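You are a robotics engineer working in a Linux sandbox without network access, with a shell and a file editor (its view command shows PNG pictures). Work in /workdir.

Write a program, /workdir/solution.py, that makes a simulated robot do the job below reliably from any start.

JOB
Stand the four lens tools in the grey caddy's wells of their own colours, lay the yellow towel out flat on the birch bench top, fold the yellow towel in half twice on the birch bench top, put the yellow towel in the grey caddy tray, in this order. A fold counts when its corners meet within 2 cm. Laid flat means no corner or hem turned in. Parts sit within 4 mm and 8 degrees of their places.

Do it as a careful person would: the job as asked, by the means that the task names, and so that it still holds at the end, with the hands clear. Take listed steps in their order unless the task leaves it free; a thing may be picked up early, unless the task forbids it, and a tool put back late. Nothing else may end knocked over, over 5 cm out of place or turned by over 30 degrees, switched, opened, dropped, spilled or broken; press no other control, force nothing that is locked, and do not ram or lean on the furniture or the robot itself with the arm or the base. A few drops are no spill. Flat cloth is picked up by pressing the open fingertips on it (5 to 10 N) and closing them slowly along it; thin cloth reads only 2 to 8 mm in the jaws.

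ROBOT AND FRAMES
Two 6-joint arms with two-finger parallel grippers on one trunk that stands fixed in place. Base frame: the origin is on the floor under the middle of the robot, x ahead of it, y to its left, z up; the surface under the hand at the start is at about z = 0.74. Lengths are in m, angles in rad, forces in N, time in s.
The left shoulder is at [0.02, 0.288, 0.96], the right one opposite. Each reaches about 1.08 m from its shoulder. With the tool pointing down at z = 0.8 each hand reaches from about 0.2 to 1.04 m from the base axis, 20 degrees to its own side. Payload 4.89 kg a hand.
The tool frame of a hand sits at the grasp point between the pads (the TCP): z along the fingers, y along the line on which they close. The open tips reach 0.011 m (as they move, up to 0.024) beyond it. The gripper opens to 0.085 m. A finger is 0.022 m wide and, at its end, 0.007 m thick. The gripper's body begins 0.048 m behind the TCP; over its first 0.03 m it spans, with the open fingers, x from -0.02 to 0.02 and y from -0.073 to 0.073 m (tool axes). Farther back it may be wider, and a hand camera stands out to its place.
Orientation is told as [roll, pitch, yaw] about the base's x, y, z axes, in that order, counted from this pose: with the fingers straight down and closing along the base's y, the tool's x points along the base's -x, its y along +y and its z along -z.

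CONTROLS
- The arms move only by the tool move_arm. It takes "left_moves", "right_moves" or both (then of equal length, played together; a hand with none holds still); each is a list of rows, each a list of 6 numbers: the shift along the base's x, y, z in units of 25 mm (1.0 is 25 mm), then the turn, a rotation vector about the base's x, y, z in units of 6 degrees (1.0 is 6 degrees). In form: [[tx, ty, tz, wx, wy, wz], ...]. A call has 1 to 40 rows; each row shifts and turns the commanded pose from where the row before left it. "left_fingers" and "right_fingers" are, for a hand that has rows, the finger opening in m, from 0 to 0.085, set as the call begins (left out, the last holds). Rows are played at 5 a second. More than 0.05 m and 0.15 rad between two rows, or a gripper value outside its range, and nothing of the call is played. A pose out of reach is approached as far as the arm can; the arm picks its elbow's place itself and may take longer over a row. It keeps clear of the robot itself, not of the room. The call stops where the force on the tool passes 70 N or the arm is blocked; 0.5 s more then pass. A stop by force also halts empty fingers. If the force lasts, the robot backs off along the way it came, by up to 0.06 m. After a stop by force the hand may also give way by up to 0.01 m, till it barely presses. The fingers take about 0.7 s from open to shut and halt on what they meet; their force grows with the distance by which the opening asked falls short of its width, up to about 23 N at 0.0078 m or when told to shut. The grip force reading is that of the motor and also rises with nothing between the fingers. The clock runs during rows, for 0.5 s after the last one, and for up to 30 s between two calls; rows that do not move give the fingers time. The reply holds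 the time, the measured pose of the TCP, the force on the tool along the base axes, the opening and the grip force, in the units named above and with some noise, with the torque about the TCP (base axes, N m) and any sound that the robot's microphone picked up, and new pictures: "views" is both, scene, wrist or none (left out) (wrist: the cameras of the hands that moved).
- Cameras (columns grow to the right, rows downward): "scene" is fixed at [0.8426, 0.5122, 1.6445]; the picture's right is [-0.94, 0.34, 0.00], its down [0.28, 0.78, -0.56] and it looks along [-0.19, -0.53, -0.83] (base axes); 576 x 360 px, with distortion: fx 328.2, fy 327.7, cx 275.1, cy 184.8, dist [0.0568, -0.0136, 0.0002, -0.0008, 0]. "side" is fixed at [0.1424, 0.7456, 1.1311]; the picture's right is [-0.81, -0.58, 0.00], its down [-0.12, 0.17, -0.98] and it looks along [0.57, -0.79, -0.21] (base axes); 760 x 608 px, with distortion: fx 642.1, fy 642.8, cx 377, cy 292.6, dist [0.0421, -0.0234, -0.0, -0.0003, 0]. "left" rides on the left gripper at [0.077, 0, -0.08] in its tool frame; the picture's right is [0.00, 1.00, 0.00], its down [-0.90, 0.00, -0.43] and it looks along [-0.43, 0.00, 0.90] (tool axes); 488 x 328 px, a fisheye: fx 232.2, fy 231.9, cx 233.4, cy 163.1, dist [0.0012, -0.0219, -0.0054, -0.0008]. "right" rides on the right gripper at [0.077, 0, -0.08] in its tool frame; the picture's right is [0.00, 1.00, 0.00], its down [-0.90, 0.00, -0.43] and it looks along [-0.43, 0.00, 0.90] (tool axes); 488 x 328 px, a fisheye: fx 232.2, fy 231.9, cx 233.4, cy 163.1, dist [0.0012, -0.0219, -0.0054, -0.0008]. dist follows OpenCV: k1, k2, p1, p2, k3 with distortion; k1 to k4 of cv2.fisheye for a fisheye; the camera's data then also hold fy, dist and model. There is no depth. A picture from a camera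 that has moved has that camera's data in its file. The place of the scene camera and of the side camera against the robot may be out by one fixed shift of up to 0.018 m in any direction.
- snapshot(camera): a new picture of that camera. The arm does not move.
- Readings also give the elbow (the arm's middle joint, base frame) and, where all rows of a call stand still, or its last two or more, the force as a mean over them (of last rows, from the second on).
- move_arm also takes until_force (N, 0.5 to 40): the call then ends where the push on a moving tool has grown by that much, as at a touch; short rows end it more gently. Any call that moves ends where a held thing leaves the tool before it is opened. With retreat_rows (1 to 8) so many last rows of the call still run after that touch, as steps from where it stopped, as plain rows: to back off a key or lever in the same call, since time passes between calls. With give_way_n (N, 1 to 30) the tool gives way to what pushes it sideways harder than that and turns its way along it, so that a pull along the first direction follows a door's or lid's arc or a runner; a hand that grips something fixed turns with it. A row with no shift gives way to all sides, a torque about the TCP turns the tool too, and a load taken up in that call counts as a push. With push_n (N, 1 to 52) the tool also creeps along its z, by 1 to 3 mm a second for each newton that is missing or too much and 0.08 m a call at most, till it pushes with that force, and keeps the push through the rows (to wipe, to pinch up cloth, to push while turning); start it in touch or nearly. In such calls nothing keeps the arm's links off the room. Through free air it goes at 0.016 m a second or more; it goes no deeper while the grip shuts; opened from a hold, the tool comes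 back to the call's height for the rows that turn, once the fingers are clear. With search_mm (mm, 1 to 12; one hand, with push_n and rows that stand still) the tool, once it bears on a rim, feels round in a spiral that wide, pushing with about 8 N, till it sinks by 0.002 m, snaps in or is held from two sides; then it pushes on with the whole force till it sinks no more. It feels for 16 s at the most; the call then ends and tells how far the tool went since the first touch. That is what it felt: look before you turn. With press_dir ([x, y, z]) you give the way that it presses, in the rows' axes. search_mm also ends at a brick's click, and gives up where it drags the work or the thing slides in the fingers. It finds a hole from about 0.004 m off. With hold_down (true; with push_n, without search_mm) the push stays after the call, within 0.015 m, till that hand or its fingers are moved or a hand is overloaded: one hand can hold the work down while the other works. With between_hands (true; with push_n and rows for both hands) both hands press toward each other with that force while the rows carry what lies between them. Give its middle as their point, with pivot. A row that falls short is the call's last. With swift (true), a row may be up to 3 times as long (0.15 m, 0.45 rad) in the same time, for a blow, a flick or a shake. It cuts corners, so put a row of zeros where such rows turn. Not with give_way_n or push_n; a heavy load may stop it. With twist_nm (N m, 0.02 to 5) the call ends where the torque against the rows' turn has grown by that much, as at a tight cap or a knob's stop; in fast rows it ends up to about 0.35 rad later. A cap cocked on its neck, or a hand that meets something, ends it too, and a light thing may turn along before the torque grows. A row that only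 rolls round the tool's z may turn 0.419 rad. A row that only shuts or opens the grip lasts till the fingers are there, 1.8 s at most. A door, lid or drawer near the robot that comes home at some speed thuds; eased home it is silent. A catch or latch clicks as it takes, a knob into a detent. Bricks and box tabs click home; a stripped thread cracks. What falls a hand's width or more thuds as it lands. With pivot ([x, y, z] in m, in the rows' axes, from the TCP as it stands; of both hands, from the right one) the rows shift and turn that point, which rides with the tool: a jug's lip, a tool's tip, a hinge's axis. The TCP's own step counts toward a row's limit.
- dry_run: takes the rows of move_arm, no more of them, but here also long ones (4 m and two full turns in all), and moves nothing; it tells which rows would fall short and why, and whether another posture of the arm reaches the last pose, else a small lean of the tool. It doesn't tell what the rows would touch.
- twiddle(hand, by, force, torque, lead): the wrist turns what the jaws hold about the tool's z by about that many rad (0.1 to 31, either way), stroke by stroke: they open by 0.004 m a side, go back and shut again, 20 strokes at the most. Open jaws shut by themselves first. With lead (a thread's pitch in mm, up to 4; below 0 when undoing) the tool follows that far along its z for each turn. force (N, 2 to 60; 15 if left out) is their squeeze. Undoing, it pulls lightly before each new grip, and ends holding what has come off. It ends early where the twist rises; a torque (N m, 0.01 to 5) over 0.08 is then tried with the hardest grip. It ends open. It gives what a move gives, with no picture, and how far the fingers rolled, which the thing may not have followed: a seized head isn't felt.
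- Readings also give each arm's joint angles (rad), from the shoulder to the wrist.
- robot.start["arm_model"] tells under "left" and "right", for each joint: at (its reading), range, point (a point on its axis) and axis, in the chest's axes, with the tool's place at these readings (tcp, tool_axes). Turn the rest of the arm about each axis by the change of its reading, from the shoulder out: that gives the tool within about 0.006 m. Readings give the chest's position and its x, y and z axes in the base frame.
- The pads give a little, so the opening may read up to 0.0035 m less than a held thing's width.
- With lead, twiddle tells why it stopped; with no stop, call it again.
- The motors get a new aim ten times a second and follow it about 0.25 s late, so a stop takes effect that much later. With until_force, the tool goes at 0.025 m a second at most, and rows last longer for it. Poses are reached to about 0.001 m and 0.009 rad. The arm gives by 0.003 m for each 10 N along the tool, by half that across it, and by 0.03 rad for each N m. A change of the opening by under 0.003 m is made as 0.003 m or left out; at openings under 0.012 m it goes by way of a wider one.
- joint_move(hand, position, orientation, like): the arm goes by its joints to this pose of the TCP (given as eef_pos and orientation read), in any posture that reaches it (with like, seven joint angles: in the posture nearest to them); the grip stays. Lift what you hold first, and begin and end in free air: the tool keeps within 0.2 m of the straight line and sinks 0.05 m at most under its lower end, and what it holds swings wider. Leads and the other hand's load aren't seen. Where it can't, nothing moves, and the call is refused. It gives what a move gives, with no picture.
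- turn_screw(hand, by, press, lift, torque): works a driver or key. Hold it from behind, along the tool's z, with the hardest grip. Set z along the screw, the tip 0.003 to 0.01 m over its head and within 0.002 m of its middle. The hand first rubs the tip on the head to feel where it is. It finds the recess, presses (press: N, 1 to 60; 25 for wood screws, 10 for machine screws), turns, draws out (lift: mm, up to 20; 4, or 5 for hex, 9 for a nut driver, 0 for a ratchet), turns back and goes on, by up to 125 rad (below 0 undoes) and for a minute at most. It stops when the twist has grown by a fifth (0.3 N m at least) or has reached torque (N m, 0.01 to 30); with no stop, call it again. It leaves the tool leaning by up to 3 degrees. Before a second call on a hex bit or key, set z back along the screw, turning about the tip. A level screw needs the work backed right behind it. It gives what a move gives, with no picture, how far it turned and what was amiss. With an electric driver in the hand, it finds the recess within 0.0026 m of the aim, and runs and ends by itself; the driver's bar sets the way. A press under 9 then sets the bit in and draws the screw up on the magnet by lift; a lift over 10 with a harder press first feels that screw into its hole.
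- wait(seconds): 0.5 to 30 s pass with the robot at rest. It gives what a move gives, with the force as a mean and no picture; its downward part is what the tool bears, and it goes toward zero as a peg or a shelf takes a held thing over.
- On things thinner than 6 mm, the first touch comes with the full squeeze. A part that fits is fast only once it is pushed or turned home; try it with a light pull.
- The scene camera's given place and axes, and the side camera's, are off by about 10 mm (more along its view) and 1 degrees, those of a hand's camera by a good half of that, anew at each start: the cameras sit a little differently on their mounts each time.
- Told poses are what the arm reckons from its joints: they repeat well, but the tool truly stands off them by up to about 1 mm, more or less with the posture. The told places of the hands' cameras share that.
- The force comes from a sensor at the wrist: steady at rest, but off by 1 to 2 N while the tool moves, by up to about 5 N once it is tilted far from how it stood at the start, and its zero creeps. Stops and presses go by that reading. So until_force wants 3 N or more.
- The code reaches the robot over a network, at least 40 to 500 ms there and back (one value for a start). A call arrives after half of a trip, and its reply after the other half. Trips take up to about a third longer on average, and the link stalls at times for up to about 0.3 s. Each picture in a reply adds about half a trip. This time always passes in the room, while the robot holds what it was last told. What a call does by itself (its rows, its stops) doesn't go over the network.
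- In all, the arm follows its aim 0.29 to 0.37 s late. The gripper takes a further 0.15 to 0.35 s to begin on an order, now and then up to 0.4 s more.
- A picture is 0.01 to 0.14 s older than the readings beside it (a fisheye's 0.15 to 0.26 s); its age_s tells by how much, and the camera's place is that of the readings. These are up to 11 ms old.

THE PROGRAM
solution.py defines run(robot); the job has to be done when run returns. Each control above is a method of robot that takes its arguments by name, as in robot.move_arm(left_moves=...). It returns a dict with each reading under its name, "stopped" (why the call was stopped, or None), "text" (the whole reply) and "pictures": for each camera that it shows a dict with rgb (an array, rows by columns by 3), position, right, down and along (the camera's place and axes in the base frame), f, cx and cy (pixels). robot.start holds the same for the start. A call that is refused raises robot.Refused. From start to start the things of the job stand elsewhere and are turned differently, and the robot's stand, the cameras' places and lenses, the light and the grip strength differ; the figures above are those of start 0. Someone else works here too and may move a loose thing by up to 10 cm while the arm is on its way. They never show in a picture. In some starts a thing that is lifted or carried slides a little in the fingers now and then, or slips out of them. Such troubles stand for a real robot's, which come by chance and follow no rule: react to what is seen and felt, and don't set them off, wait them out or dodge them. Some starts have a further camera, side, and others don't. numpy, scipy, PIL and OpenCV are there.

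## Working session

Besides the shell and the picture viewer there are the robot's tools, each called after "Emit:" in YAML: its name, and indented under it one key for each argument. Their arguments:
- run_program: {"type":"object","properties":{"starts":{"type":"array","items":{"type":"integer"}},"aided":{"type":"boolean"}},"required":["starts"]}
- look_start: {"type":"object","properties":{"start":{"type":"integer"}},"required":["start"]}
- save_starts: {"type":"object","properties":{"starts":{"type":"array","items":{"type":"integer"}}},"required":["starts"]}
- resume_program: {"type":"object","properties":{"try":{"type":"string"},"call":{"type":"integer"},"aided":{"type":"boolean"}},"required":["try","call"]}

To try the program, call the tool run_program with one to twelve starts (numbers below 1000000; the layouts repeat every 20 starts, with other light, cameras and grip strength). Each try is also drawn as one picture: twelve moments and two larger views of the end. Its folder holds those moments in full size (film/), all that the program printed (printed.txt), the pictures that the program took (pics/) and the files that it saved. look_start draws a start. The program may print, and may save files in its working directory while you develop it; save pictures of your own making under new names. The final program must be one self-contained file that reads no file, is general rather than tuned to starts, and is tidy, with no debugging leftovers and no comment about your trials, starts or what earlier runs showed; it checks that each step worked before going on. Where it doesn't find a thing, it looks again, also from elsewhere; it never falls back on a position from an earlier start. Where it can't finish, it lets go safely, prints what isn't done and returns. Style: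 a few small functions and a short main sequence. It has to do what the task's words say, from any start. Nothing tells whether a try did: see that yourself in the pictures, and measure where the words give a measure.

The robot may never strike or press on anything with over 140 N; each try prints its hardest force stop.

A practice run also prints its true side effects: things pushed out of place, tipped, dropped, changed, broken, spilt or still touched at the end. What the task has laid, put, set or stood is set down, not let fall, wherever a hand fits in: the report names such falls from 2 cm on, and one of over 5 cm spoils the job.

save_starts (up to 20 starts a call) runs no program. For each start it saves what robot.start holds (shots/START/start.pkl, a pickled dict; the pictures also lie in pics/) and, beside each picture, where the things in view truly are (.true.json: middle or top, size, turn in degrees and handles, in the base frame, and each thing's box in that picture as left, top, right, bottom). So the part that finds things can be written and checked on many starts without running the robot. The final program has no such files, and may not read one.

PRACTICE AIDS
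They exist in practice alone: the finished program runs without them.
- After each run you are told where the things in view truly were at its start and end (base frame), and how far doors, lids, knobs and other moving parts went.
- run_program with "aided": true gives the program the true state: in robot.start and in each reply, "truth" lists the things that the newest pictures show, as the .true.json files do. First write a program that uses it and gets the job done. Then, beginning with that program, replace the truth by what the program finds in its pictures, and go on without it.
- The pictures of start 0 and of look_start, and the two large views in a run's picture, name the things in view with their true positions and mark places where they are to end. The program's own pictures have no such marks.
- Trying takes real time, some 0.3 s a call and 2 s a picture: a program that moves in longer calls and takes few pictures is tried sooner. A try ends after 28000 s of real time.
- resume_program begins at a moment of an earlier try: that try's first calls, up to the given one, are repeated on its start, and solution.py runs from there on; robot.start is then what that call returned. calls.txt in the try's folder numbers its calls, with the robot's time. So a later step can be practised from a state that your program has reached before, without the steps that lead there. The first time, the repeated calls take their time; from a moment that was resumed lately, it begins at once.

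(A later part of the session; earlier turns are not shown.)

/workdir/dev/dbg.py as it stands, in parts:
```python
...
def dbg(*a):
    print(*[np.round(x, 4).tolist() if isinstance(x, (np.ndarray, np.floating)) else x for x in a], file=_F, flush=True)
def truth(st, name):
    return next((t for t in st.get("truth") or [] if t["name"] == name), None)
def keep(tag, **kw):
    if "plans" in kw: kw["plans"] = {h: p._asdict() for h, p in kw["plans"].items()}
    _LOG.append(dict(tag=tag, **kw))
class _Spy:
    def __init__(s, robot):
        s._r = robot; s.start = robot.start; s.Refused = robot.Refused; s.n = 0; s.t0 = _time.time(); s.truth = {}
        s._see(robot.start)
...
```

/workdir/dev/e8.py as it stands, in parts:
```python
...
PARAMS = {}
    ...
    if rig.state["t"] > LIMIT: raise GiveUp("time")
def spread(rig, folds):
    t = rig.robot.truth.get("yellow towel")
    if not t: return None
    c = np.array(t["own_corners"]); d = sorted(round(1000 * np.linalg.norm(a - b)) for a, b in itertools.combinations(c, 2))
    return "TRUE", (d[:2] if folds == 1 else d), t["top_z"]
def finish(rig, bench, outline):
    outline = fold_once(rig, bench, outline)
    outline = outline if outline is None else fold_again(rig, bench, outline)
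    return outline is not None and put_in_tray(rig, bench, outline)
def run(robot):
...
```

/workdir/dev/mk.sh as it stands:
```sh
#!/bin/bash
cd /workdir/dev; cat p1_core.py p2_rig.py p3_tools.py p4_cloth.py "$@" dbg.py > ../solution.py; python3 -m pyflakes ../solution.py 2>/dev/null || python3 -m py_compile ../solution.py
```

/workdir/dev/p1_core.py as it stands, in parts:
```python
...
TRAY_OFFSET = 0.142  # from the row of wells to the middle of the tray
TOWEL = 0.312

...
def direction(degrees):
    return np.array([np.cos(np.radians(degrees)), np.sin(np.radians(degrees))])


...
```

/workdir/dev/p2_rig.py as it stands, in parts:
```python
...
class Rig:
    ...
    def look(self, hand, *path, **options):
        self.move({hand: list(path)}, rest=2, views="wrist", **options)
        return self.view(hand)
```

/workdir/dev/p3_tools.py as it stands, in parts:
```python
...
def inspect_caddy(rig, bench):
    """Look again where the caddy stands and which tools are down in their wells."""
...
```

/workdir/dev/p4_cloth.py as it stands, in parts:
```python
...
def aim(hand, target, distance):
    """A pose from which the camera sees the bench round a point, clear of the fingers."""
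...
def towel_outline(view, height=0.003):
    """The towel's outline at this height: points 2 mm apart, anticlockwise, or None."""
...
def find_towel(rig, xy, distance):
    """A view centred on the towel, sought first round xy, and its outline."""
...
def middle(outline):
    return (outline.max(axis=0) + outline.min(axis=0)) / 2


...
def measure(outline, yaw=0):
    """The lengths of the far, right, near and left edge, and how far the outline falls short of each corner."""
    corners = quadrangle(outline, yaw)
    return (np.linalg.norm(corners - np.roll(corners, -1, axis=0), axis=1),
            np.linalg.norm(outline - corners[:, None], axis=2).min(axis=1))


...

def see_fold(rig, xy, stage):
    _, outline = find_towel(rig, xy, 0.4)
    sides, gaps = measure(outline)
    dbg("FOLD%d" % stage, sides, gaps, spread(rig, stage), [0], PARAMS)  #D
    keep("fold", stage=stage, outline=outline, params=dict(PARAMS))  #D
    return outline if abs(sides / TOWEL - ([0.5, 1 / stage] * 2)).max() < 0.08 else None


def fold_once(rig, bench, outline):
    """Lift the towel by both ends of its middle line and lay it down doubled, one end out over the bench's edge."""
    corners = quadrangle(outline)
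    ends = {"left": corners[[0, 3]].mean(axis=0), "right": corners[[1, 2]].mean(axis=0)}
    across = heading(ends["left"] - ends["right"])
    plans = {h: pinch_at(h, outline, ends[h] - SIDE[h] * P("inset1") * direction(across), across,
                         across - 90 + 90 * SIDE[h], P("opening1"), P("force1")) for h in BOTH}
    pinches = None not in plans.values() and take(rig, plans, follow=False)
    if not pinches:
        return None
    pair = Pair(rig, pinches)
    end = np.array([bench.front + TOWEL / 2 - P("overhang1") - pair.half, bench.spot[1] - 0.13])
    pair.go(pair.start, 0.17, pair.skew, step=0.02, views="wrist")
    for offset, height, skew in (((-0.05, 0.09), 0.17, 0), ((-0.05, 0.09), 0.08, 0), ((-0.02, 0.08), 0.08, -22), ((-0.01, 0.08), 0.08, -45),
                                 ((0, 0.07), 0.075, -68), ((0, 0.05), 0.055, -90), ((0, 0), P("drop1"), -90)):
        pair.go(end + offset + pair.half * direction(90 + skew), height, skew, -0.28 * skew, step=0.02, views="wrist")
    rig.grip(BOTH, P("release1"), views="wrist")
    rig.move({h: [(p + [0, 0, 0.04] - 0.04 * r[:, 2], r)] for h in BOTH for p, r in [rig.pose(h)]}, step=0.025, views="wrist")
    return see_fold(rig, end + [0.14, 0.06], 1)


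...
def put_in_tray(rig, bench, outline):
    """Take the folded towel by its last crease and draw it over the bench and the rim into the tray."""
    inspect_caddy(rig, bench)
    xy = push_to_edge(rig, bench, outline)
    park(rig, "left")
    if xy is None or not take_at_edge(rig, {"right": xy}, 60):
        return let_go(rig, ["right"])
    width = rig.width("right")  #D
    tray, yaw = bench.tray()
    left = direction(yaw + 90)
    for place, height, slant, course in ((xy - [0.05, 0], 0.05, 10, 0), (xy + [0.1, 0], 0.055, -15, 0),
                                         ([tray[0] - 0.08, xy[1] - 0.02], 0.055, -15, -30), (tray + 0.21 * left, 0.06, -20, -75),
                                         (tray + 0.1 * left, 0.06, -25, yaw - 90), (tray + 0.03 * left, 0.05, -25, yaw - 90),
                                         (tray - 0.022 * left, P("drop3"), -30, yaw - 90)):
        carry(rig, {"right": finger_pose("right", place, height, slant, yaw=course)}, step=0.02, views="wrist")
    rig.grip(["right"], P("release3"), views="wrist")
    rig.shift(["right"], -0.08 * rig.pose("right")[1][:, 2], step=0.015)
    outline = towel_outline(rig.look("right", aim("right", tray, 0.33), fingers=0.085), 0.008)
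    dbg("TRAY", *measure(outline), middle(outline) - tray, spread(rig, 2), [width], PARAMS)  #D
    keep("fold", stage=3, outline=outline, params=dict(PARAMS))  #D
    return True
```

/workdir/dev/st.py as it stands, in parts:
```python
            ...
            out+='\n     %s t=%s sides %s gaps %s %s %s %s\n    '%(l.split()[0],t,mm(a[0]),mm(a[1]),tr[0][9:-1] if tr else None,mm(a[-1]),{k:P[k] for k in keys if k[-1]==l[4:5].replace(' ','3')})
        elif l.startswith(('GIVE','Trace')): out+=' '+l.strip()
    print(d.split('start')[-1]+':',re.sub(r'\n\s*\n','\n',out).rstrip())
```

```bash
cd /workdir/dev; python3 - <<'PY'
s=open('p4_cloth.py').read()
old=s[s.index("def see_fold"):s.index("def fold_once")]
new='''def is_folded(outline, times):
    """Whether the outline is that of the towel folded in half so many times, with no layer standing out."""
    sides, gaps = measure(outline)
    dbg("FOLD%d" % times, sides, gaps, spread(times), [0], PARAMS)  #D
    return abs(sides / TOWEL - ([0.5, 1 / times] * 2)).max() < 0.08


def see_fold(rig, xy, times):
    outline = find_towel(rig, xy, 0.4)[1]
    keep("fold", stage=times, outline=outline, params=dict(PARAMS))  #D
    return outline if is_folded(outline, times) else None


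'''
s=s.replace(old,new)
old=s[s.index("    outline = towel_outline(rig.look(\"right\", aim(\"right\", tray"):]
new='''    outline = towel_outline(rig.look("right", aim("right", tray, 0.33), fingers=0.085), 0.008)
    keep("fold", stage=3, outline=outline, params=dict(PARAMS))  #D
    inside = outline is not None and abs((outline - tray) @ np.c_[direction(yaw), left]).max() < TRAY / 2
    dbg("REPORT tray", inside, inside and middle(outline) - tray, width)  #D
    return outline if inside and is_folded(outline, 2) else None
'''
s=s.replace(old,new)
open('p4_cloth.py','w').write(s)
s=open('p1_core.py').read()
s=s.replace("TOWEL = 0.312","TRAY, TOWEL = 0.216, 0.312  # side lengths")
open('p1_core.py','w').write(s)
s=open('e8.py').read()
s=s.replace('def spread(rig, folds):\n    t = rig.robot.truth.get("yellow towel")','def spread(folds):\n    t = _Spy.it.truth.get("yellow towel")')
s=s.replace("24, 520","24, 560")
s=s.replace('''    return outline is not None and put_in_tray(rig, bench, outline)''','''    return outline is not None and put_in_tray(rig, bench, outline) is not None''')
s=s.replace('''                break
''','''                break
        inspect_caddy(rig, bench)
''')
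open('e8.py','w').write(s)
s=open('dbg.py').read()
s=s.replace("s._r = robot;","_Spy.it = s; s._r = robot;")
open('dbg.py','w').write(s)
s=open('st.py').read()
s=s.replace("        elif l.startswith(('GIVE','Trace'))","        elif l.startswith('REPORT tray'): out+=' '+l.strip()[7:]\n        elif l.startswith('lying'): out+=' LYING' if 'None' not in l else ' notlying'\n        elif l.startswith(('GIVE','Trace'))")
open('st.py','w').write(s)
PY
./mk.sh e8.py; python3 mock.py 0.803 0.35 1 | tail; grep -v '^#' /tmp/mock/dbg.txt | cut -c1-150 | tail -12
```

```text
done
   edge [0.0, 0.003] 0.29256569858591414
   edge [0.0, 0.0] 0.29387942034947245
REPORT far [[0.6291, 0.2697], [0.6272, 0.1151]] [-0.125, 0.003] 0.1267 {'left': array([0.46651288, 0.245718  ]), 'right': array([0.46651288, 0.1334849
FOLD2 [0.1544, 0.1561, 0.1565, 0.1557] [0.0005, 0.0007, 0.001, 0.0008] None [0] {'sweep': 0.2, 'wipe': 0.02, 'height': 0.004, 'release': 0.06, 'along'
inspect [0.0008, 0.0024, -0.0029] [0.0, 0.0001, -0.0006]
   feet [0.006, 0.006, 0.007, 0.006]
REPORT push 0.055 0.0132
REPORT push -0.0005 -0.0413
REPORT tray True [0.0054, 0.0001] 0.002
FOLD2 [0.1574, 0.1573, 0.1557, 0.1572] [0.0006, 0.0008, 0.001, 0.001] None [0] {'sweep': 0.2, 'wipe': 0.02, 'height': 0.004, 'release': 0.06, 'along':
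inspect [0.0008, 0.0023, -0.0021] [-0.0001, -0.0, 0.0002]
   feet [0.006, 0.006, 0.007, 0.006]
```

Emit:
run_program:
  starts: [70,71,72,73,74,75,76,78,81,85,87,89]
  aided: true

```text
start 70: the program ran to its end; ended at 583 s after 207 calls; force stops 0; side effects: none; picture: runs/042_start70/film.png
truly, at the start (base frame, m): blue spray bottle middle [0.482, -0.062, 0.787], turned -42.0 degrees; red blower middle [0.511, -0.243, 0.796], turned -138.0 degrees; green swab tube middle [0.58, -0.303, 0.78], turned 119.0 degrees; orange brush middle [0.521, -0.114, 0.781], turned -93.0 degrees; yellow towel middle [0.641, 0.177, 0.757], its own corners [[0.675, 0.184, 0.741], [0.739, 0.126, 0.746], [0.539, 0.121, 0.741], [0.573, 0.253, 0.741]], 29% lying open; birch bench top top [0.803, 0.35, 0.74], turned -90.0 degrees; grey caddy tray top [0.745, -0.15, 0.744], turned -90.0 degrees; grey caddy middle [0.717, -0.15, 0.753], turned -90.0 degrees; teal t-shirt middle [0.692, 0.563, 0.784], its own corners (two of the hem, then the upper outer ends) [[0.598, 0.555, 0.743], [0.702, 0.581, 0.742], [0.611, 0.434, 0.752], [0.623, 0.622, 0.741]], the middle of its top edge [0.802, 0.531, 0.745], 12% lying open
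truly, at the end (base frame, m): blue spray bottle middle [0.605, -0.065, 0.791], turned -41.0 degrees; red blower middle [0.605, -0.126, 0.8], turned 177.0 degrees; green swab tube middle [0.605, -0.186, 0.784], turned 149.0 degrees; orange brush middle [0.603, -0.239, 0.785], turned -49.0 degrees; yellow towel middle [0.639, 0.202, 0.742], its own corners [[0.802, 0.088, 0.751], [0.792, 0.356, 0.741], [0.476, 0.346, 0.746], [0.504, 0.135, 0.75]], 87% lying open; birch bench top top [0.803, 0.35, 0.74], turned -90.0 degrees; grey caddy tray top [0.745, -0.15, 0.744], turned -90.0 degrees; grey caddy middle [0.717, -0.15, 0.753], turned -90.0 degrees

start 71: the program ran to its end; ended at 489 s after 183 calls; force stops 0; side effects: none; picture: runs/042_start71/film.png
truly, at the start (base frame, m): blue spray bottle middle [0.567, -0.275, 0.787], turned -147.0 degrees; red blower middle [0.552, -0.123, 0.796], turned -146.0 degrees; green swab tube middle [0.56, -0.367, 0.78], turned 118.0 degrees; orange brush middle [0.576, -0.215, 0.781], turned -69.0 degrees; yellow towel middle [0.66, 0.115, 0.758], its own corners [[0.68, 0.129, 0.741], [0.761, 0.083, 0.744], [0.555, 0.069, 0.741], [0.585, 0.177, 0.742]], 25% lying open; birch bench top top [0.852, 0.25, 0.74], turned -90.0 degrees; grey caddy tray top [0.795, -0.25, 0.744], turned -90.0 degrees; grey caddy middle [0.767, -0.25, 0.753], turned -90.0 degrees; teal t-shirt middle [0.742, 0.463, 0.784], its own corners (two of the hem, then the upper outer ends) [[0.648, 0.455, 0.743], [0.752, 0.481, 0.742], [0.661, 0.334, 0.752], [0.673, 0.522, 0.741]], the middle of its top edge [0.852, 0.431, 0.745], 12% lying open
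truly, at the end (base frame, m): blue spray bottle middle [0.654, -0.165, 0.791], turned -147.0 degrees; red blower middle [0.654, -0.225, 0.8], turned 169.0 degrees; green swab tube middle [0.655, -0.286, 0.784], turned 73.0 degrees; orange brush middle [0.655, -0.338, 0.785], turned -76.0 degrees; yellow towel middle [0.796, -0.239, 0.749], its own corners [[0.867, -0.16, 0.747], [0.87, -0.163, 0.746], [0.871, -0.167, 0.747], [0.87, -0.175, 0.745]], 26% lying open; birch bench top top [0.852, 0.25, 0.74], turned -90.0 degrees; grey caddy tray top [0.795, -0.25, 0.744], turned -90.0 degrees; grey caddy middle [0.767, -0.25, 0.753], turned -90.0 degrees; teal t-shirt middle [0.742, 0.463, 0.784], its own corners (two of the hem, then the upper outer ends) [[0.648, 0.455, 0.743], [0.752, 0.481, 0.742], [0.661, 0.334, 0.752], [0.673, 0.522, 0.741]], the middle of its top edge [0.852, 0.431, 0.745], 12% lying open; folded teal t-shirt middle [0.733, 0.746, 0.769], turned -89.0 degrees; folded teal t-shirt middle [0.75, 0.751, 0.749], turned -91.0 degrees

start 72: the program ran to its end; ended at 426 s after 169 calls; force stops 0; side effects: none; picture: runs/042_start72/film.png
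truly, at the start (base frame, m): blue spray bottle middle [0.636, -0.338, 0.787], turned -2.0 degrees; red blower middle [0.602, -0.072, 0.796], turned -89.0 degrees; green swab tube middle [0.633, -0.249, 0.78], turned -162.0 degrees; orange brush middle [0.624, -0.15, 0.781], turned -59.0 degrees; yellow towel middle [0.742, 0.198, 0.759], its own corners [[0.767, 0.215, 0.741], [0.849, 0.204, 0.758], [0.697, 0.101, 0.741], [0.665, 0.23, 0.742]], 24% lying open; birch bench top top [0.903, 0.3, 0.74], turned -90.0 degrees; grey caddy tray top [0.845, -0.2, 0.744], turned -90.0 degrees; teal t-shirt middle [0.792, 0.513, 0.784], its own corners (two of the hem, then the upper outer ends) [[0.698, 0.505, 0.743], [0.802, 0.531, 0.742], [0.711, 0.384, 0.752], [0.723, 0.572, 0.741]], the middle of its top edge [0.902, 0.481, 0.745], 12% lying open; grey caddy middle [0.817, -0.2, 0.753], turned -90.0 degrees
truly, at the end (base frame, m): blue spray bottle middle [0.705, -0.116, 0.791], turned -3.0 degrees; red blower middle [0.705, -0.176, 0.8], turned -45.0 degrees; green swab tube middle [0.703, -0.237, 0.784], turned 154.0 degrees; orange brush middle [0.705, -0.289, 0.785], turned -59.0 degrees; yellow towel middle [0.851, -0.19, 0.748], its own corners [[0.933, -0.123, 0.746], [0.928, -0.115, 0.748], [0.925, -0.122, 0.745], [0.924, -0.116, 0.745]], 25% lying open; birch bench top top [0.903, 0.3, 0.74], turned -90.0 degrees; grey caddy tray top [0.845, -0.2, 0.744], turned -90.0 degrees; grey caddy middle [0.817, -0.2, 0.753], turned -90.0 degrees; teal t-shirt middle [0.792, 0.513, 0.784], its own corners (two of the hem, then the upper outer ends) [[0.698, 0.505, 0.743], [0.802, 0.531, 0.742], [0.714, 0.38, 0.752], [0.723, 0.572, 0.741]], the middle of its top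 edge [0.902, 0.481, 0.745], 12% lying open

start 73: the program ran to its end; ended at 641 s after 233 calls; force stops 0; side effects: none; picture: runs/042_start73/film.png
truly, at the start (base frame, m): blue spray bottle middle [0.558, -0.304, 0.787], turned 125.0 degrees; red blower middle [0.545, 0.035, 0.796], turned 28.0 degrees; green swab tube middle [0.626, -0.359, 0.78], turned -171.0 degrees; orange brush middle [0.547, -0.11, 0.781], turned -106.0 degrees; yellow towel middle [0.677, 0.148, 0.76], its own corners [[0.706, 0.153, 0.741], [0.783, 0.115, 0.749], [0.581, 0.117, 0.741], [0.59, 0.189, 0.741]], 27% lying open; birch bench top top [0.853, 0.3, 0.74], turned -90.0 degrees; grey caddy tray top [0.795, -0.2, 0.744], turned -90.0 degrees; grey caddy middle [0.767, -0.2, 0.753], turned -90.0 degrees
truly, at the end (base frame, m): blue spray bottle middle [0.655, -0.117, 0.791], turned 124.0 degrees; red blower middle [0.654, -0.177, 0.8], turned 74.0 degrees; green swab tube middle [0.655, -0.236, 0.784], turned 144.0 degrees; orange brush middle [0.655, -0.288, 0.785], turned -91.0 degrees; yellow towel middle [0.638, 0.107, 0.74], its own corners [[0.797, 0.179, 0.744], [0.487, 0.178, 0.72], [0.487, 0.182, 0.722], [0.784, 0.177, 0.761]], 48% lying open; birch bench top top [0.853, 0.3, 0.74], turned -90.0 degrees; grey caddy tray top [0.795, -0.2, 0.744], turned -90.0 degrees; grey caddy middle [0.767, -0.2, 0.753], turned -90.0 degrees

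start 74: the program ran to its end; ended at 471 s after 176 calls; force stops 0; side effects: none; picture: runs/042_start74/film.png
truly, at the start (base frame, m): blue spray bottle middle [0.629, -0.335, 0.787], turned 26.0 degrees; red blower middle [0.588, -0.146, 0.796], turned -107.0 degrees; green swab tube middle [0.638, -0.419, 0.78], turned -53.0 degrees; orange brush middle [0.618, -0.242, 0.781], turned -84.0 degrees; yellow towel middle [0.813, -0.007, 0.758], its own corners [[0.84, 0.01, 0.741], [0.925, -0.008, 0.766], [0.756, -0.092, 0.741], [0.688, 0.024, 0.742]], 31% lying open; birch bench top top [0.902, 0.2, 0.74], turned -90.0 degrees; grey caddy tray top [0.845, -0.3, 0.744], turned -90.0 degrees; grey caddy middle [0.817, -0.3, 0.753], turned -90.0 degrees
truly, at the end (base frame, m): blue spray bottle middle [0.704, -0.216, 0.791], turned 27.0 degrees; red blower middle [0.705, -0.275, 0.8], turned -151.0 degrees; green swab tube middle [0.704, -0.336, 0.784], turned -99.0 degrees; orange brush middle [0.705, -0.387, 0.785], turned -83.0 degrees; yellow towel middle [0.854, -0.288, 0.749], its own corners [[0.938, -0.223, 0.749], [0.933, -0.226, 0.747], [0.935, -0.229, 0.746], [0.931, -0.214, 0.747]], 25% lying open; birch bench top top [0.902, 0.2, 0.74], turned -90.0 degrees; grey caddy tray top [0.845, -0.3, 0.744], turned -90.0 degrees; grey caddy middle [0.817, -0.3, 0.753], turned -90.0 degrees; teal t-shirt middle [0.792, 0.412, 0.783], its own corners (two of the hem, then the upper outer ends) [[0.698, 0.405, 0.743], [0.802, 0.431, 0.742], [0.73, 0.26, 0.745], [0.723, 0.472, 0.741]], the middle of its top edge [0.902, 0.381, 0.745], 12% lying open; folded teal t-shirt middle [0.783, 0.696, 0.769], turned -89.0 degrees;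 folded teal t-shirt middle [0.8, 0.701, 0.749], turned -91.0 degrees

start 75: the program ran to its end; ended at 592 s after 219 calls; force stops 0; side effects: none; picture: runs/042_start75/film.png
truly, at the start (base frame, m): blue spray bottle middle [0.539, 0.073, 0.787], turned 121.0 degrees; red blower middle [0.566, -0.055, 0.796], turned -99.0 degrees; green swab tube middle [0.547, -0.256, 0.78], turned -64.0 degrees; orange brush middle [0.588, -0.157, 0.781], turned -117.0 degrees; yellow towel middle [0.761, 0.135, 0.757], its own corners [[0.784, 0.139, 0.741], [0.867, 0.099, 0.743], [0.645, 0.084, 0.741], [0.645, 0.186, 0.742]], 29% lying open; birch bench top top [0.852, 0.35, 0.74], turned -90.0 degrees; grey caddy tray top [0.795, -0.15, 0.744], turned -90.0 degrees; teal t-shirt middle [0.742, 0.563, 0.784], its own corners (two of the hem, then the upper outer ends) [[0.648, 0.555, 0.743], [0.752, 0.581, 0.742], [0.661, 0.434, 0.752], [0.673, 0.622, 0.741]], the middle of its top edge [0.852, 0.531, 0.745], 12% lying open; grey caddy middle [0.767, -0.15, 0.753], turned -90.0 degrees
truly, at the end (base frame, m): blue spray bottle middle [0.655, -0.066, 0.791], turned 121.0 degrees; red blower middle [0.653, -0.126, 0.8], turned -55.0 degrees; green swab tube middle [0.655, -0.187, 0.784], turned -18.0 degrees; orange brush middle [0.654, -0.238, 0.785], turned -117.0 degrees; yellow towel middle [0.582, 0.255, 0.726], its own corners [[0.738, 0.388, 0.748], [0.685, 0.106, 0.741], [0.493, 0.127, 0.629], [0.488, 0.418, 0.668]], 72% lying open; birch bench top top [0.852, 0.35, 0.74], turned -90.0 degrees; grey caddy tray top [0.795, -0.15, 0.744], turned -90.0 degrees; grey caddy middle [0.767, -0.15, 0.753], turned -90.0 degrees

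start 76: the program ran to its end; ended at 603 s after 215 calls; force stops 0; side effects: none; picture: runs/042_start76/film.png
truly, at the start (base frame, m): blue spray bottle middle [0.528, -0.285, 0.787], turned 103.0 degrees; red blower middle [0.563, -0.186, 0.796], turned -171.0 degrees; green swab tube middle [0.556, -0.423, 0.78], turned -49.0 degrees; orange brush middle [0.574, -0.278, 0.781], turned -81.0 degrees; yellow towel middle [0.747, 0.037, 0.758], its own corners [[0.779, 0.071, 0.741], [0.858, 0.046, 0.755], [0.679, -0.035, 0.741], [0.65, 0.106, 0.742]], 32% lying open; birch bench top top [0.852, 0.2, 0.74], turned -90.0 degrees; grey caddy tray top [0.795, -0.3, 0.744], turned -90.0 degrees; grey caddy middle [0.767, -0.3, 0.753], turned -90.0 degrees; teal t-shirt middle [0.742, 0.413, 0.784], its own corners (two of the hem, then the upper outer ends) [[0.648, 0.405, 0.743], [0.752, 0.431, 0.742], [0.661, 0.284, 0.752], [0.673, 0.472, 0.741]], the middle of its top edge [0.852, 0.381, 0.745], 12% lying open
truly, at the end (base frame, m): blue spray bottle middle [0.654, -0.216, 0.791], turned 103.0 degrees; red blower middle [0.654, -0.276, 0.8], turned 145.0 degrees; green swab tube middle [0.655, -0.335, 0.784], turned -5.0 degrees; orange brush middle [0.654, -0.388, 0.785], turned -80.0 degrees; yellow towel middle [0.558, 0.044, 0.746], its own corners [[0.644, 0.02, 0.742], [0.595, 0.169, 0.742], [0.666, -0.035, 0.752], [0.485, -0.039, 0.671]], 33% lying open; birch bench top top [0.852, 0.2, 0.74], turned -90.0 degrees; grey caddy tray top [0.795, -0.3, 0.744], turned -90.0 degrees; grey caddy middle [0.767, -0.3, 0.753], turned -90.0 degrees

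start 78: the program ran to its end; ended at 569 s after 241 calls; force stops 0; side effects: none; picture: runs/042_start78/film.png
truly, at the start (base frame, m): blue spray bottle middle [0.447, -0.237, 0.787], turned 105.0 degrees; red blower middle [0.459, -0.072, 0.796], turned 54.0 degrees; green swab tube middle [0.541, -0.351, 0.78], turned -100.0 degrees; orange brush middle [0.473, -0.161, 0.781], turned -114.0 degrees; yellow towel middle [0.582, 0.198, 0.756], its own corners [[0.618, 0.196, 0.741], [0.672, 0.136, 0.745], [0.499, 0.2, 0.741], [0.46, 0.273, 0.741]], 32% lying open; birch bench top top [0.752, 0.3, 0.74], turned -90.0 degrees; grey caddy tray top [0.695, -0.2, 0.744], turned -90.0 degrees; teal t-shirt middle [0.641, 0.513, 0.784], its own corners (two of the hem, then the upper outer ends) [[0.548, 0.505, 0.743], [0.652, 0.531, 0.742], [0.561, 0.384, 0.752], [0.573, 0.572, 0.741]], the middle of its top edge [0.752, 0.481, 0.745], 12% lying open; grey caddy middle [0.667, -0.2, 0.753], turned -90.0 degrees
truly, at the end (base frame, m): blue spray bottle middle [0.555, -0.115, 0.791], turned 105.0 degrees; red blower middle [0.554, -0.175, 0.8], turned 101.0 degrees; green swab tube middle [0.554, -0.235, 0.784], turned -85.0 degrees; orange brush middle [0.553, -0.288, 0.785], turned -84.0 degrees; yellow towel middle [0.484, 0.16, 0.747], its own corners [[0.559, 0.152, 0.745], [0.442, 0.362, 0.741], [0.658, 0.188, 0.748], [0.449, -0.003, 0.749]], 55% lying open; birch bench top top [0.752, 0.3, 0.74], turned -90.0 degrees; grey caddy tray top [0.695, -0.2, 0.744], turned -90.0 degrees; grey caddy middle [0.667, -0.2, 0.753], turned -90.0 degrees

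start 81: the program ran to its end; ended at 551 s after 226 calls; force stops 0; side effects: none; picture: runs/042_start81/film.png
truly, at the start (base frame, m): blue spray bottle middle [0.624, -0.303, 0.787], turned -115.0 degrees; red blower middle [0.62, -0.122, 0.796], turned -154.0 degrees; green swab tube middle [0.622, -0.372, 0.78], turned -126.0 degrees; orange brush middle [0.64, -0.255, 0.781], turned -79.0 degrees; yellow towel middle [0.816, 0.103, 0.758], its own corners [[0.836, 0.12, 0.744], [0.921, 0.109, 0.75], [0.759, 0.018, 0.741], [0.718, 0.115, 0.741]], 26% lying open; birch bench top top [0.902, 0.25, 0.74], turned -90.0 degrees; grey caddy tray top [0.845, -0.25, 0.744], turned -90.0 degrees; grey caddy middle [0.817, -0.25, 0.753], turned -90.0 degrees; teal t-shirt middle [0.792, 0.463, 0.784], its own corners (two of the hem, then the upper outer ends) [[0.698, 0.455, 0.743], [0.802, 0.481, 0.742], [0.711, 0.334, 0.752], [0.723, 0.522, 0.741]], the middle of its top edge [0.902, 0.431, 0.745], 12% lying open
truly, at the end (base frame, m): blue spray bottle middle [0.705, -0.165, 0.791], turned -115.0 degrees; red blower middle [0.705, -0.226, 0.8], turned 161.0 degrees; green swab tube middle [0.704, -0.286, 0.784], turned -124.0 degrees; orange brush middle [0.704, -0.339, 0.785], turned -79.0 degrees; yellow towel middle [0.847, -0.241, 0.748], its own corners [[0.918, -0.161, 0.758], [0.923, -0.175, 0.745], [0.921, -0.166, 0.745], [0.921, -0.164, 0.746]], 26% lying open; birch bench top top [0.902, 0.25, 0.74], turned -90.0 degrees; grey caddy tray top [0.845, -0.25, 0.744], turned -90.0 degrees; grey caddy middle [0.817, -0.25, 0.753], turned -90.0 degrees; teal t-shirt middle [0.792, 0.463, 0.784], its own corners (two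 of the hem, then the upper outer ends) [[0.698, 0.455, 0.743], [0.802, 0.481, 0.742], [0.711, 0.334, 0.752], [0.723, 0.522, 0.741]], the middle of its top edge [0.902, 0.431, 0.745], 12% lying open

start 85: the program ran to its end; ended at 579 s after 228 calls; force stops 0; side effects: none; picture: runs/042_start85/film.png
truly, at the start (base frame, m): blue spray bottle middle [0.499, -0.359, 0.787], turned -147.0 degrees; red blower middle [0.517, -0.24, 0.796], turned -113.0 degrees; green swab tube middle [0.529, -0.421, 0.78], turned -19.0 degrees; orange brush middle [0.545, -0.307, 0.781], turned -71.0 degrees; yellow towel middle [0.67, 0.032, 0.76], its own corners [[0.704, 0.076, 0.741], [0.78, 0.033, 0.76], [0.614, -0.056, 0.741], [0.579, 0.068, 0.741]], 28% lying open; birch bench top top [0.802, 0.15, 0.74], turned -90.0 degrees; grey caddy tray top [0.745, -0.35, 0.744], turned -90.0 degrees; grey caddy middle [0.717, -0.35, 0.753], turned -90.0 degrees; teal t-shirt middle [0.692, 0.363, 0.784], its own corners (two of the hem, then the upper outer ends) [[0.598, 0.355, 0.743], [0.702, 0.381, 0.742], [0.611, 0.234, 0.752], [0.623, 0.422, 0.741]], the middle of its top edge [0.802, 0.331, 0.745], 12% lying open
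truly, at the end (base frame, m): blue spray bottle middle [0.605, -0.265, 0.791], turned -147.0 degrees; red blower middle [0.604, -0.325, 0.8], turned -69.0 degrees; green swab tube middle [0.604, -0.386, 0.784], turned -49.0 degrees; orange brush middle [0.604, -0.437, 0.785], turned -71.0 degrees; yellow towel middle [0.636, 0.019, 0.741], its own corners [[0.791, 0.174, 0.747], [0.795, -0.136, 0.741], [0.481, -0.139, 0.747], [0.491, 0.162, 0.753]], 100% lying open; birch bench top top [0.802, 0.15, 0.74], turned -90.0 degrees; grey caddy tray top [0.745, -0.35, 0.744], turned -90.0 degrees; grey caddy middle [0.717, -0.35, 0.753], turned -90.0 degrees

start 87: the program ran to its end; ended at 592 s after 217 calls; force stops 0; side effects: none; picture: runs/042_start87/film.png
truly, at the start (base frame, m): blue spray bottle middle [0.64, -0.453, 0.787], turned -164.0 degrees; red blower middle [0.596, -0.245, 0.796], turned -165.0 degrees; green swab tube middle [0.58, -0.427, 0.78], turned 161.0 degrees; orange brush middle [0.636, -0.33, 0.781], turned -130.0 degrees; yellow towel middle [0.738, 0.058, 0.758], its own corners [[0.756, 0.068, 0.741], [0.841, 0.018, 0.758], [0.65, -0.002, 0.741], [0.621, 0.106, 0.741]], 28% lying open; birch bench top top [0.902, 0.15, 0.74], turned -90.0 degrees; grey caddy tray top [0.845, -0.35, 0.744], turned -90.0 degrees; teal t-shirt middle [0.792, 0.363, 0.784], its own corners (two of the hem, then the upper outer ends) [[0.698, 0.355, 0.743], [0.802, 0.381, 0.742], [0.711, 0.234, 0.752], [0.723, 0.422, 0.741]], the middle of its top edge [0.902, 0.331, 0.745], 12% lying open
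truly, at the end (base frame, m): blue spray bottle middle [0.704, -0.265, 0.791], turned -164.0 degrees; red blower middle [0.705, -0.325, 0.8], turned 149.0 degrees; green swab tube middle [0.705, -0.385, 0.784], turned 116.0 degrees; orange brush middle [0.705, -0.438, 0.785], turned -130.0 degrees; yellow towel middle [0.687, 0.036, 0.743], its own corners [[0.635, 0.143, 0.748], [0.608, -0.097, 0.745], [0.844, -0.11, 0.741], [0.821, 0.157, 0.743]], 77% lying open; birch bench top top [0.902, 0.15, 0.74], turned -90.0 degrees; grey caddy tray top [0.845, -0.35, 0.744], turned -90.0 degrees; grey caddy middle [0.817, -0.35, 0.753], turned -90.0 degrees

start 89: the program ran to its end; ended at 498 s after 213 calls; force stops 0; side effects: none; picture: runs/042_start89/film.png
truly, at the start (base frame, m): blue spray bottle middle [0.629, -0.163, 0.787], turned 62.0 degrees; red blower middle [0.636, -0.045, 0.796], turned 4.0 degrees; green swab tube middle [0.669, -0.275, 0.78], turned -94.0 degrees; orange brush middle [0.646, -0.097, 0.781], turned -94.0 degrees; yellow towel middle [0.849, 0.174, 0.756], its own corners [[0.881, 0.179, 0.741], [0.942, 0.126, 0.746], [0.766, 0.16, 0.741], [0.747, 0.224, 0.741]], 28% lying open; birch bench top top [0.952, 0.3, 0.74], turned -90.0 degrees; grey caddy tray top [0.895, -0.2, 0.744], turned -90.0 degrees; teal t-shirt middle [0.842, 0.513, 0.784], its own corners (two of the hem, then the upper outer ends) [[0.748, 0.505, 0.743], [0.852, 0.531, 0.742], [0.761, 0.384, 0.752], [0.773, 0.572, 0.741]], the middle of its top edge [0.952, 0.481, 0.745], 12% lying open; grey caddy middle [0.867, -0.2, 0.753], turned -90.0 degrees
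truly, at the end (base frame, m): blue spray bottle middle [0.754, -0.114, 0.791], turned 62.0 degrees; red blower middle [0.755, -0.174, 0.8], turned -40.0 degrees; green swab tube middle [0.754, -0.236, 0.784], turned -49.0 degrees; orange brush middle [0.754, -0.286, 0.785], turned -93.0 degrees; yellow towel middle [0.899, -0.184, 0.748], its own corners [[0.978, -0.129, 0.747], [0.972, -0.111, 0.749], [0.973, -0.105, 0.746], [0.969, -0.102, 0.746]], 27% lying open; birch bench top top [0.952, 0.3, 0.74], turned -90.0 degrees; grey caddy tray top [0.895, -0.2, 0.744], turned -90.0 degrees; grey caddy middle [0.867, -0.2, 0.753], turned -90.0 degrees; teal t-shirt middle [0.842, 0.512, 0.783], its own corners (two of the hem, then the upper outer ends) [[0.748, 0.505, 0.743], [0.852, 0.531, 0.742], [0.761, 0.377, 0.75], [0.773, 0.572, 0.741]], the middle of its top edge [0.952, 0.481, 0.745], 12% lying open
```

```bash
cd /workdir/dev; python3 st.py 042 | cut -c1-260; python3 rounds.py 042 70,71,72,73,74,75 0.7
```

```text
70:  o... g. b. r. feet(2 3 3 1) 0.27 D 0.38 D 0.46 D 0.47 D 0.51 D 0.67 D 0.60 D 0.66 D 0.69 D 0.75 0.87 GIVEUP time
71:  o. g. b. r. feet(0 3 2 0) 0.24 D 0.33 D 0.58 D 0.81 D 0.83 1.01*
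     FOLD1 t=389 sides 159 306 158 312 gaps 5 0 10 6 [12, 15], 0.757 0 {}
     FOLD2 t=425 sides 159 157 160 155 gaps 3 3 3 3 [2, 4, 5, 5, 6, 7], 0.755 0 {}
     feet(1 3 2 1) tray True [-0.0034, 0.0108] 0.0066
     FOLD2 t=483 sides 158 159 150 158 gaps 6 3 1 5 [4, 4, 8, 8, 12, 15], 0.765 0 {}
     feet(1 4 3 1)
72:  o. g. b. r. feet(3 2 2 2) 0.24 D 0.33 D 0.69 D 0.86 1.02*
     FOLD1 t=336 sides 160 293 160 305 gaps 2 1 6 8 [10, 20], 0.751 0 {}
     FOLD2 t=368 sides 158 158 160 161 gaps 8 12 2 2 [3, 9, 18, 19, 19, 20], 0.775 0 {}
     feet(3 2 2 2) tray True [0.0017, 0.0087] 0.0081
     FOLD2 t=421 sides 155 157 154 162 gaps 7 1 0 7 [5, 6, 8, 8, 10, 11], 0.765 0 {}
     feet(3 2 3 1)
73:  o. g. b. r. feet(2 3 2 1) 0.26 D 0.65 0.78 D 0.84 1.01 D 0.86 1.01*
     FOLD1 t=418 sides 158 284 160 296 gaps 8 2 1 8 [6, 24], 0.761 0 {}
     0.47 D 0.41 D 0.86 miss D 0.83 1.01*
     FOLD1 t=640 sides 157 286 159 292 gaps 3 1 2 7 [4, 21], 0.761 0 {}
     GIVEUP time
74:  o. g....... b. r. feet(1 3 3 1) 0.31 D 0.66 0.73 D 0.87 1.02*
     FOLD1 t=368 sides 160 296 161 310 gaps 5 3 3 10 [6, 21], 0.751 0 {}
     FOLD2 t=404 sides 161 159 163 161 gaps 8 1 3 4 [5, 14, 21, 21, 23, 24], 0.762 0 {}
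     feet(1 3 2 1) tray True [0.0044, 0.0155] 0.014
     FOLD2 t=466 sides 156 160 161 156 gaps 9 6 4 5 [4, 6, 7, 12, 12, 16], 0.773 0 {}
     feet(1 3 2 1)
75:  o. g... b. r. feet(1 3 2 0) 0.28 D 0.64 D 0.83 D 0.81 1.01*
     FOLD1 t=357 sides 158 287 158 290 gaps 1 2 2 6 [9, 15], 0.755 0 {}
     0.47 D 0.40 D 0.45 D 0.53 D 0.74 miss D 0.69 GIVEUP time
76:  o... g. b. r. feet(1 4 3 1) 0.32 D 0.38 D 0.26 D 0.27 D 0.43 0.25 D 0.30 D 0.33 D 0.35 D 0.25 D 0.31 GIVEUP time
78:  o... g... b. r. feet(1 3 2 1) 0.31 miss D 0.40 D 0.47 D 0.78 0.97 1.00*
     FOLD1 t=362 sides 158 299 158 295 gaps 3 2 2 7 [5, 5], 0.752 0 {}
     FOLD2 t=395 sides 158 139 163 149 gaps 4 1 3 4 [8, 25, 32, 50, 74, 81], 0.776 0 {}
     feet(1 2 3 1) 0.23 0.18 0.15 0.25 D 0.55 GIVEUP time
81:  o. g. b. r. feet(1 3 3 1) 0.26 D 0.60 D 0.85 1.00 miss D 0.84 D 0.81 1.01 D 0.87 1.02*
     FOLD1 t=464 sides 158 292 159 309 gaps 6 1 4 7 [7, 23], 0.758 0 {}
     FOLD2 t=495 sides 159 157 160 158 gaps 2 2 3 2 [4, 8, 8, 16, 19, 20], 0.76 0 {}
     feet(2 3 3 1) tray True [-0.0019, 0.0088] 0.0072
     FOLD2 t=546 sides 159 159 152 158 gaps 2 2 1 4 [2, 9, 11, 13, 14, 20], 0.764 0 {}
     feet(2 2 3 1)
85:  o. g. b. r... feet(-2 3 3 0) 0.27 D 0.28 D 0.46 D 0.75 0.99 D 0.85 1.01 1.02 miss D 0.84 1.01 D 0.90 1.01 1.02 GIVEUP time
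87:  o. g. b. r. feet(3 3 1 1) 0.28 D 0.49 D 0.51 D 0.76 0.92 0.92 D 0.78 0.92 0.91 D 0.80 0.92 0.92 D 0.77 GIVEUP time
89:  o... g. b. r. feet(1 3 3 1) 0.28 0.17 0.23 0.23 D 0.40 D 0.61 D 0.86 1.01*
     FOLD1 t=411 sides 156 296 160 310 gaps 2 1 6 7 [4, 20], 0.755 0 {}
     FOLD2 t=441 sides 158 159 160 159 gaps 7 7 2 2 [2, 13, 14, 15, 15, 15], 0.764 0 {}
     feet(1 2 3 1) tray True [-0.0011, 0.0137] 0.0112
     FOLD2 t=493 sides 162 156 157 158 gaps 5 6 2 4 [5, 7, 10, 19, 25, 28], 0.765 0 {}
     feet(1 2 2 1)
```

View /tmp/a.png

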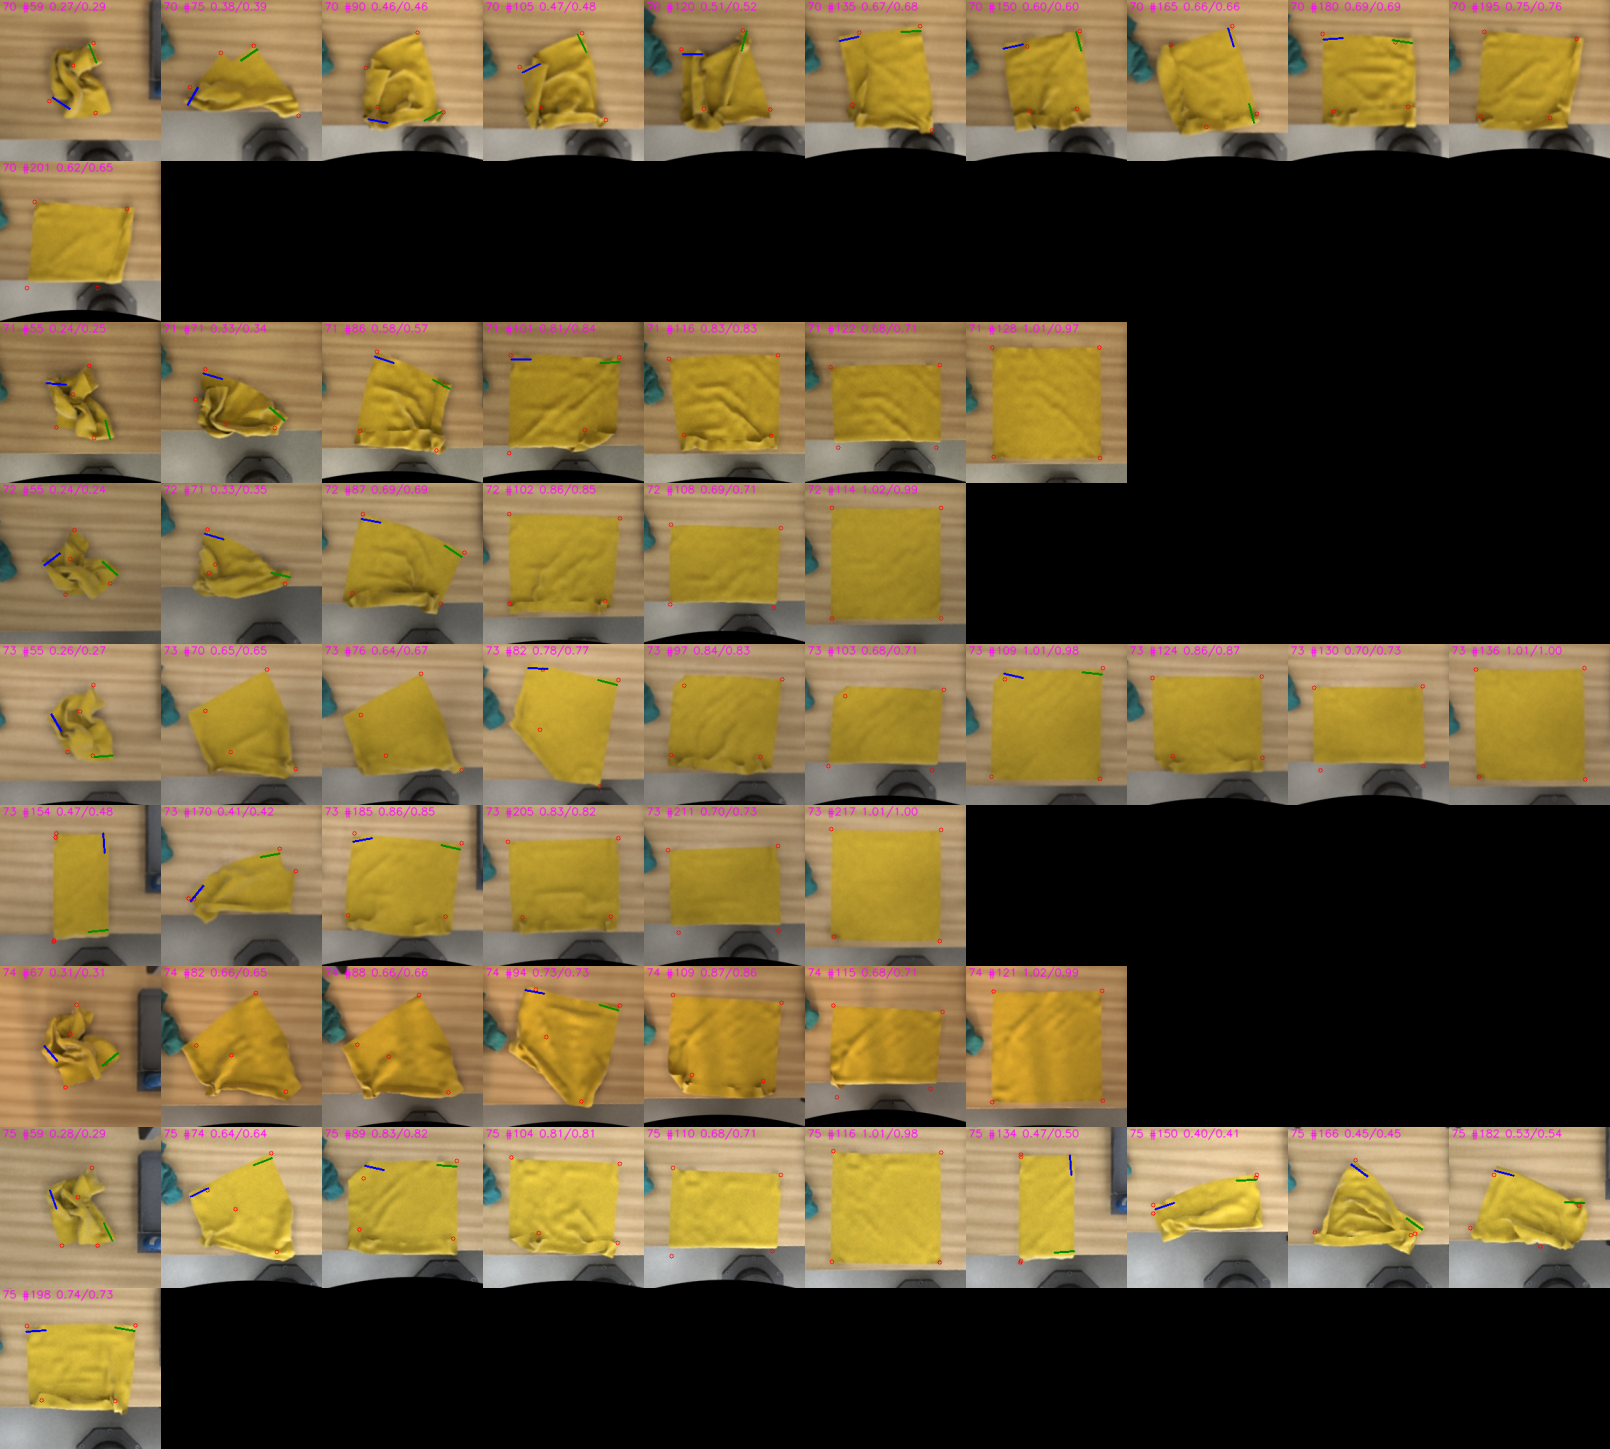

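```bash
cd /workdir/dev; python3 rounds.py 042 76,78,81,85,87,89 0.68
```

```text
(no output)
```

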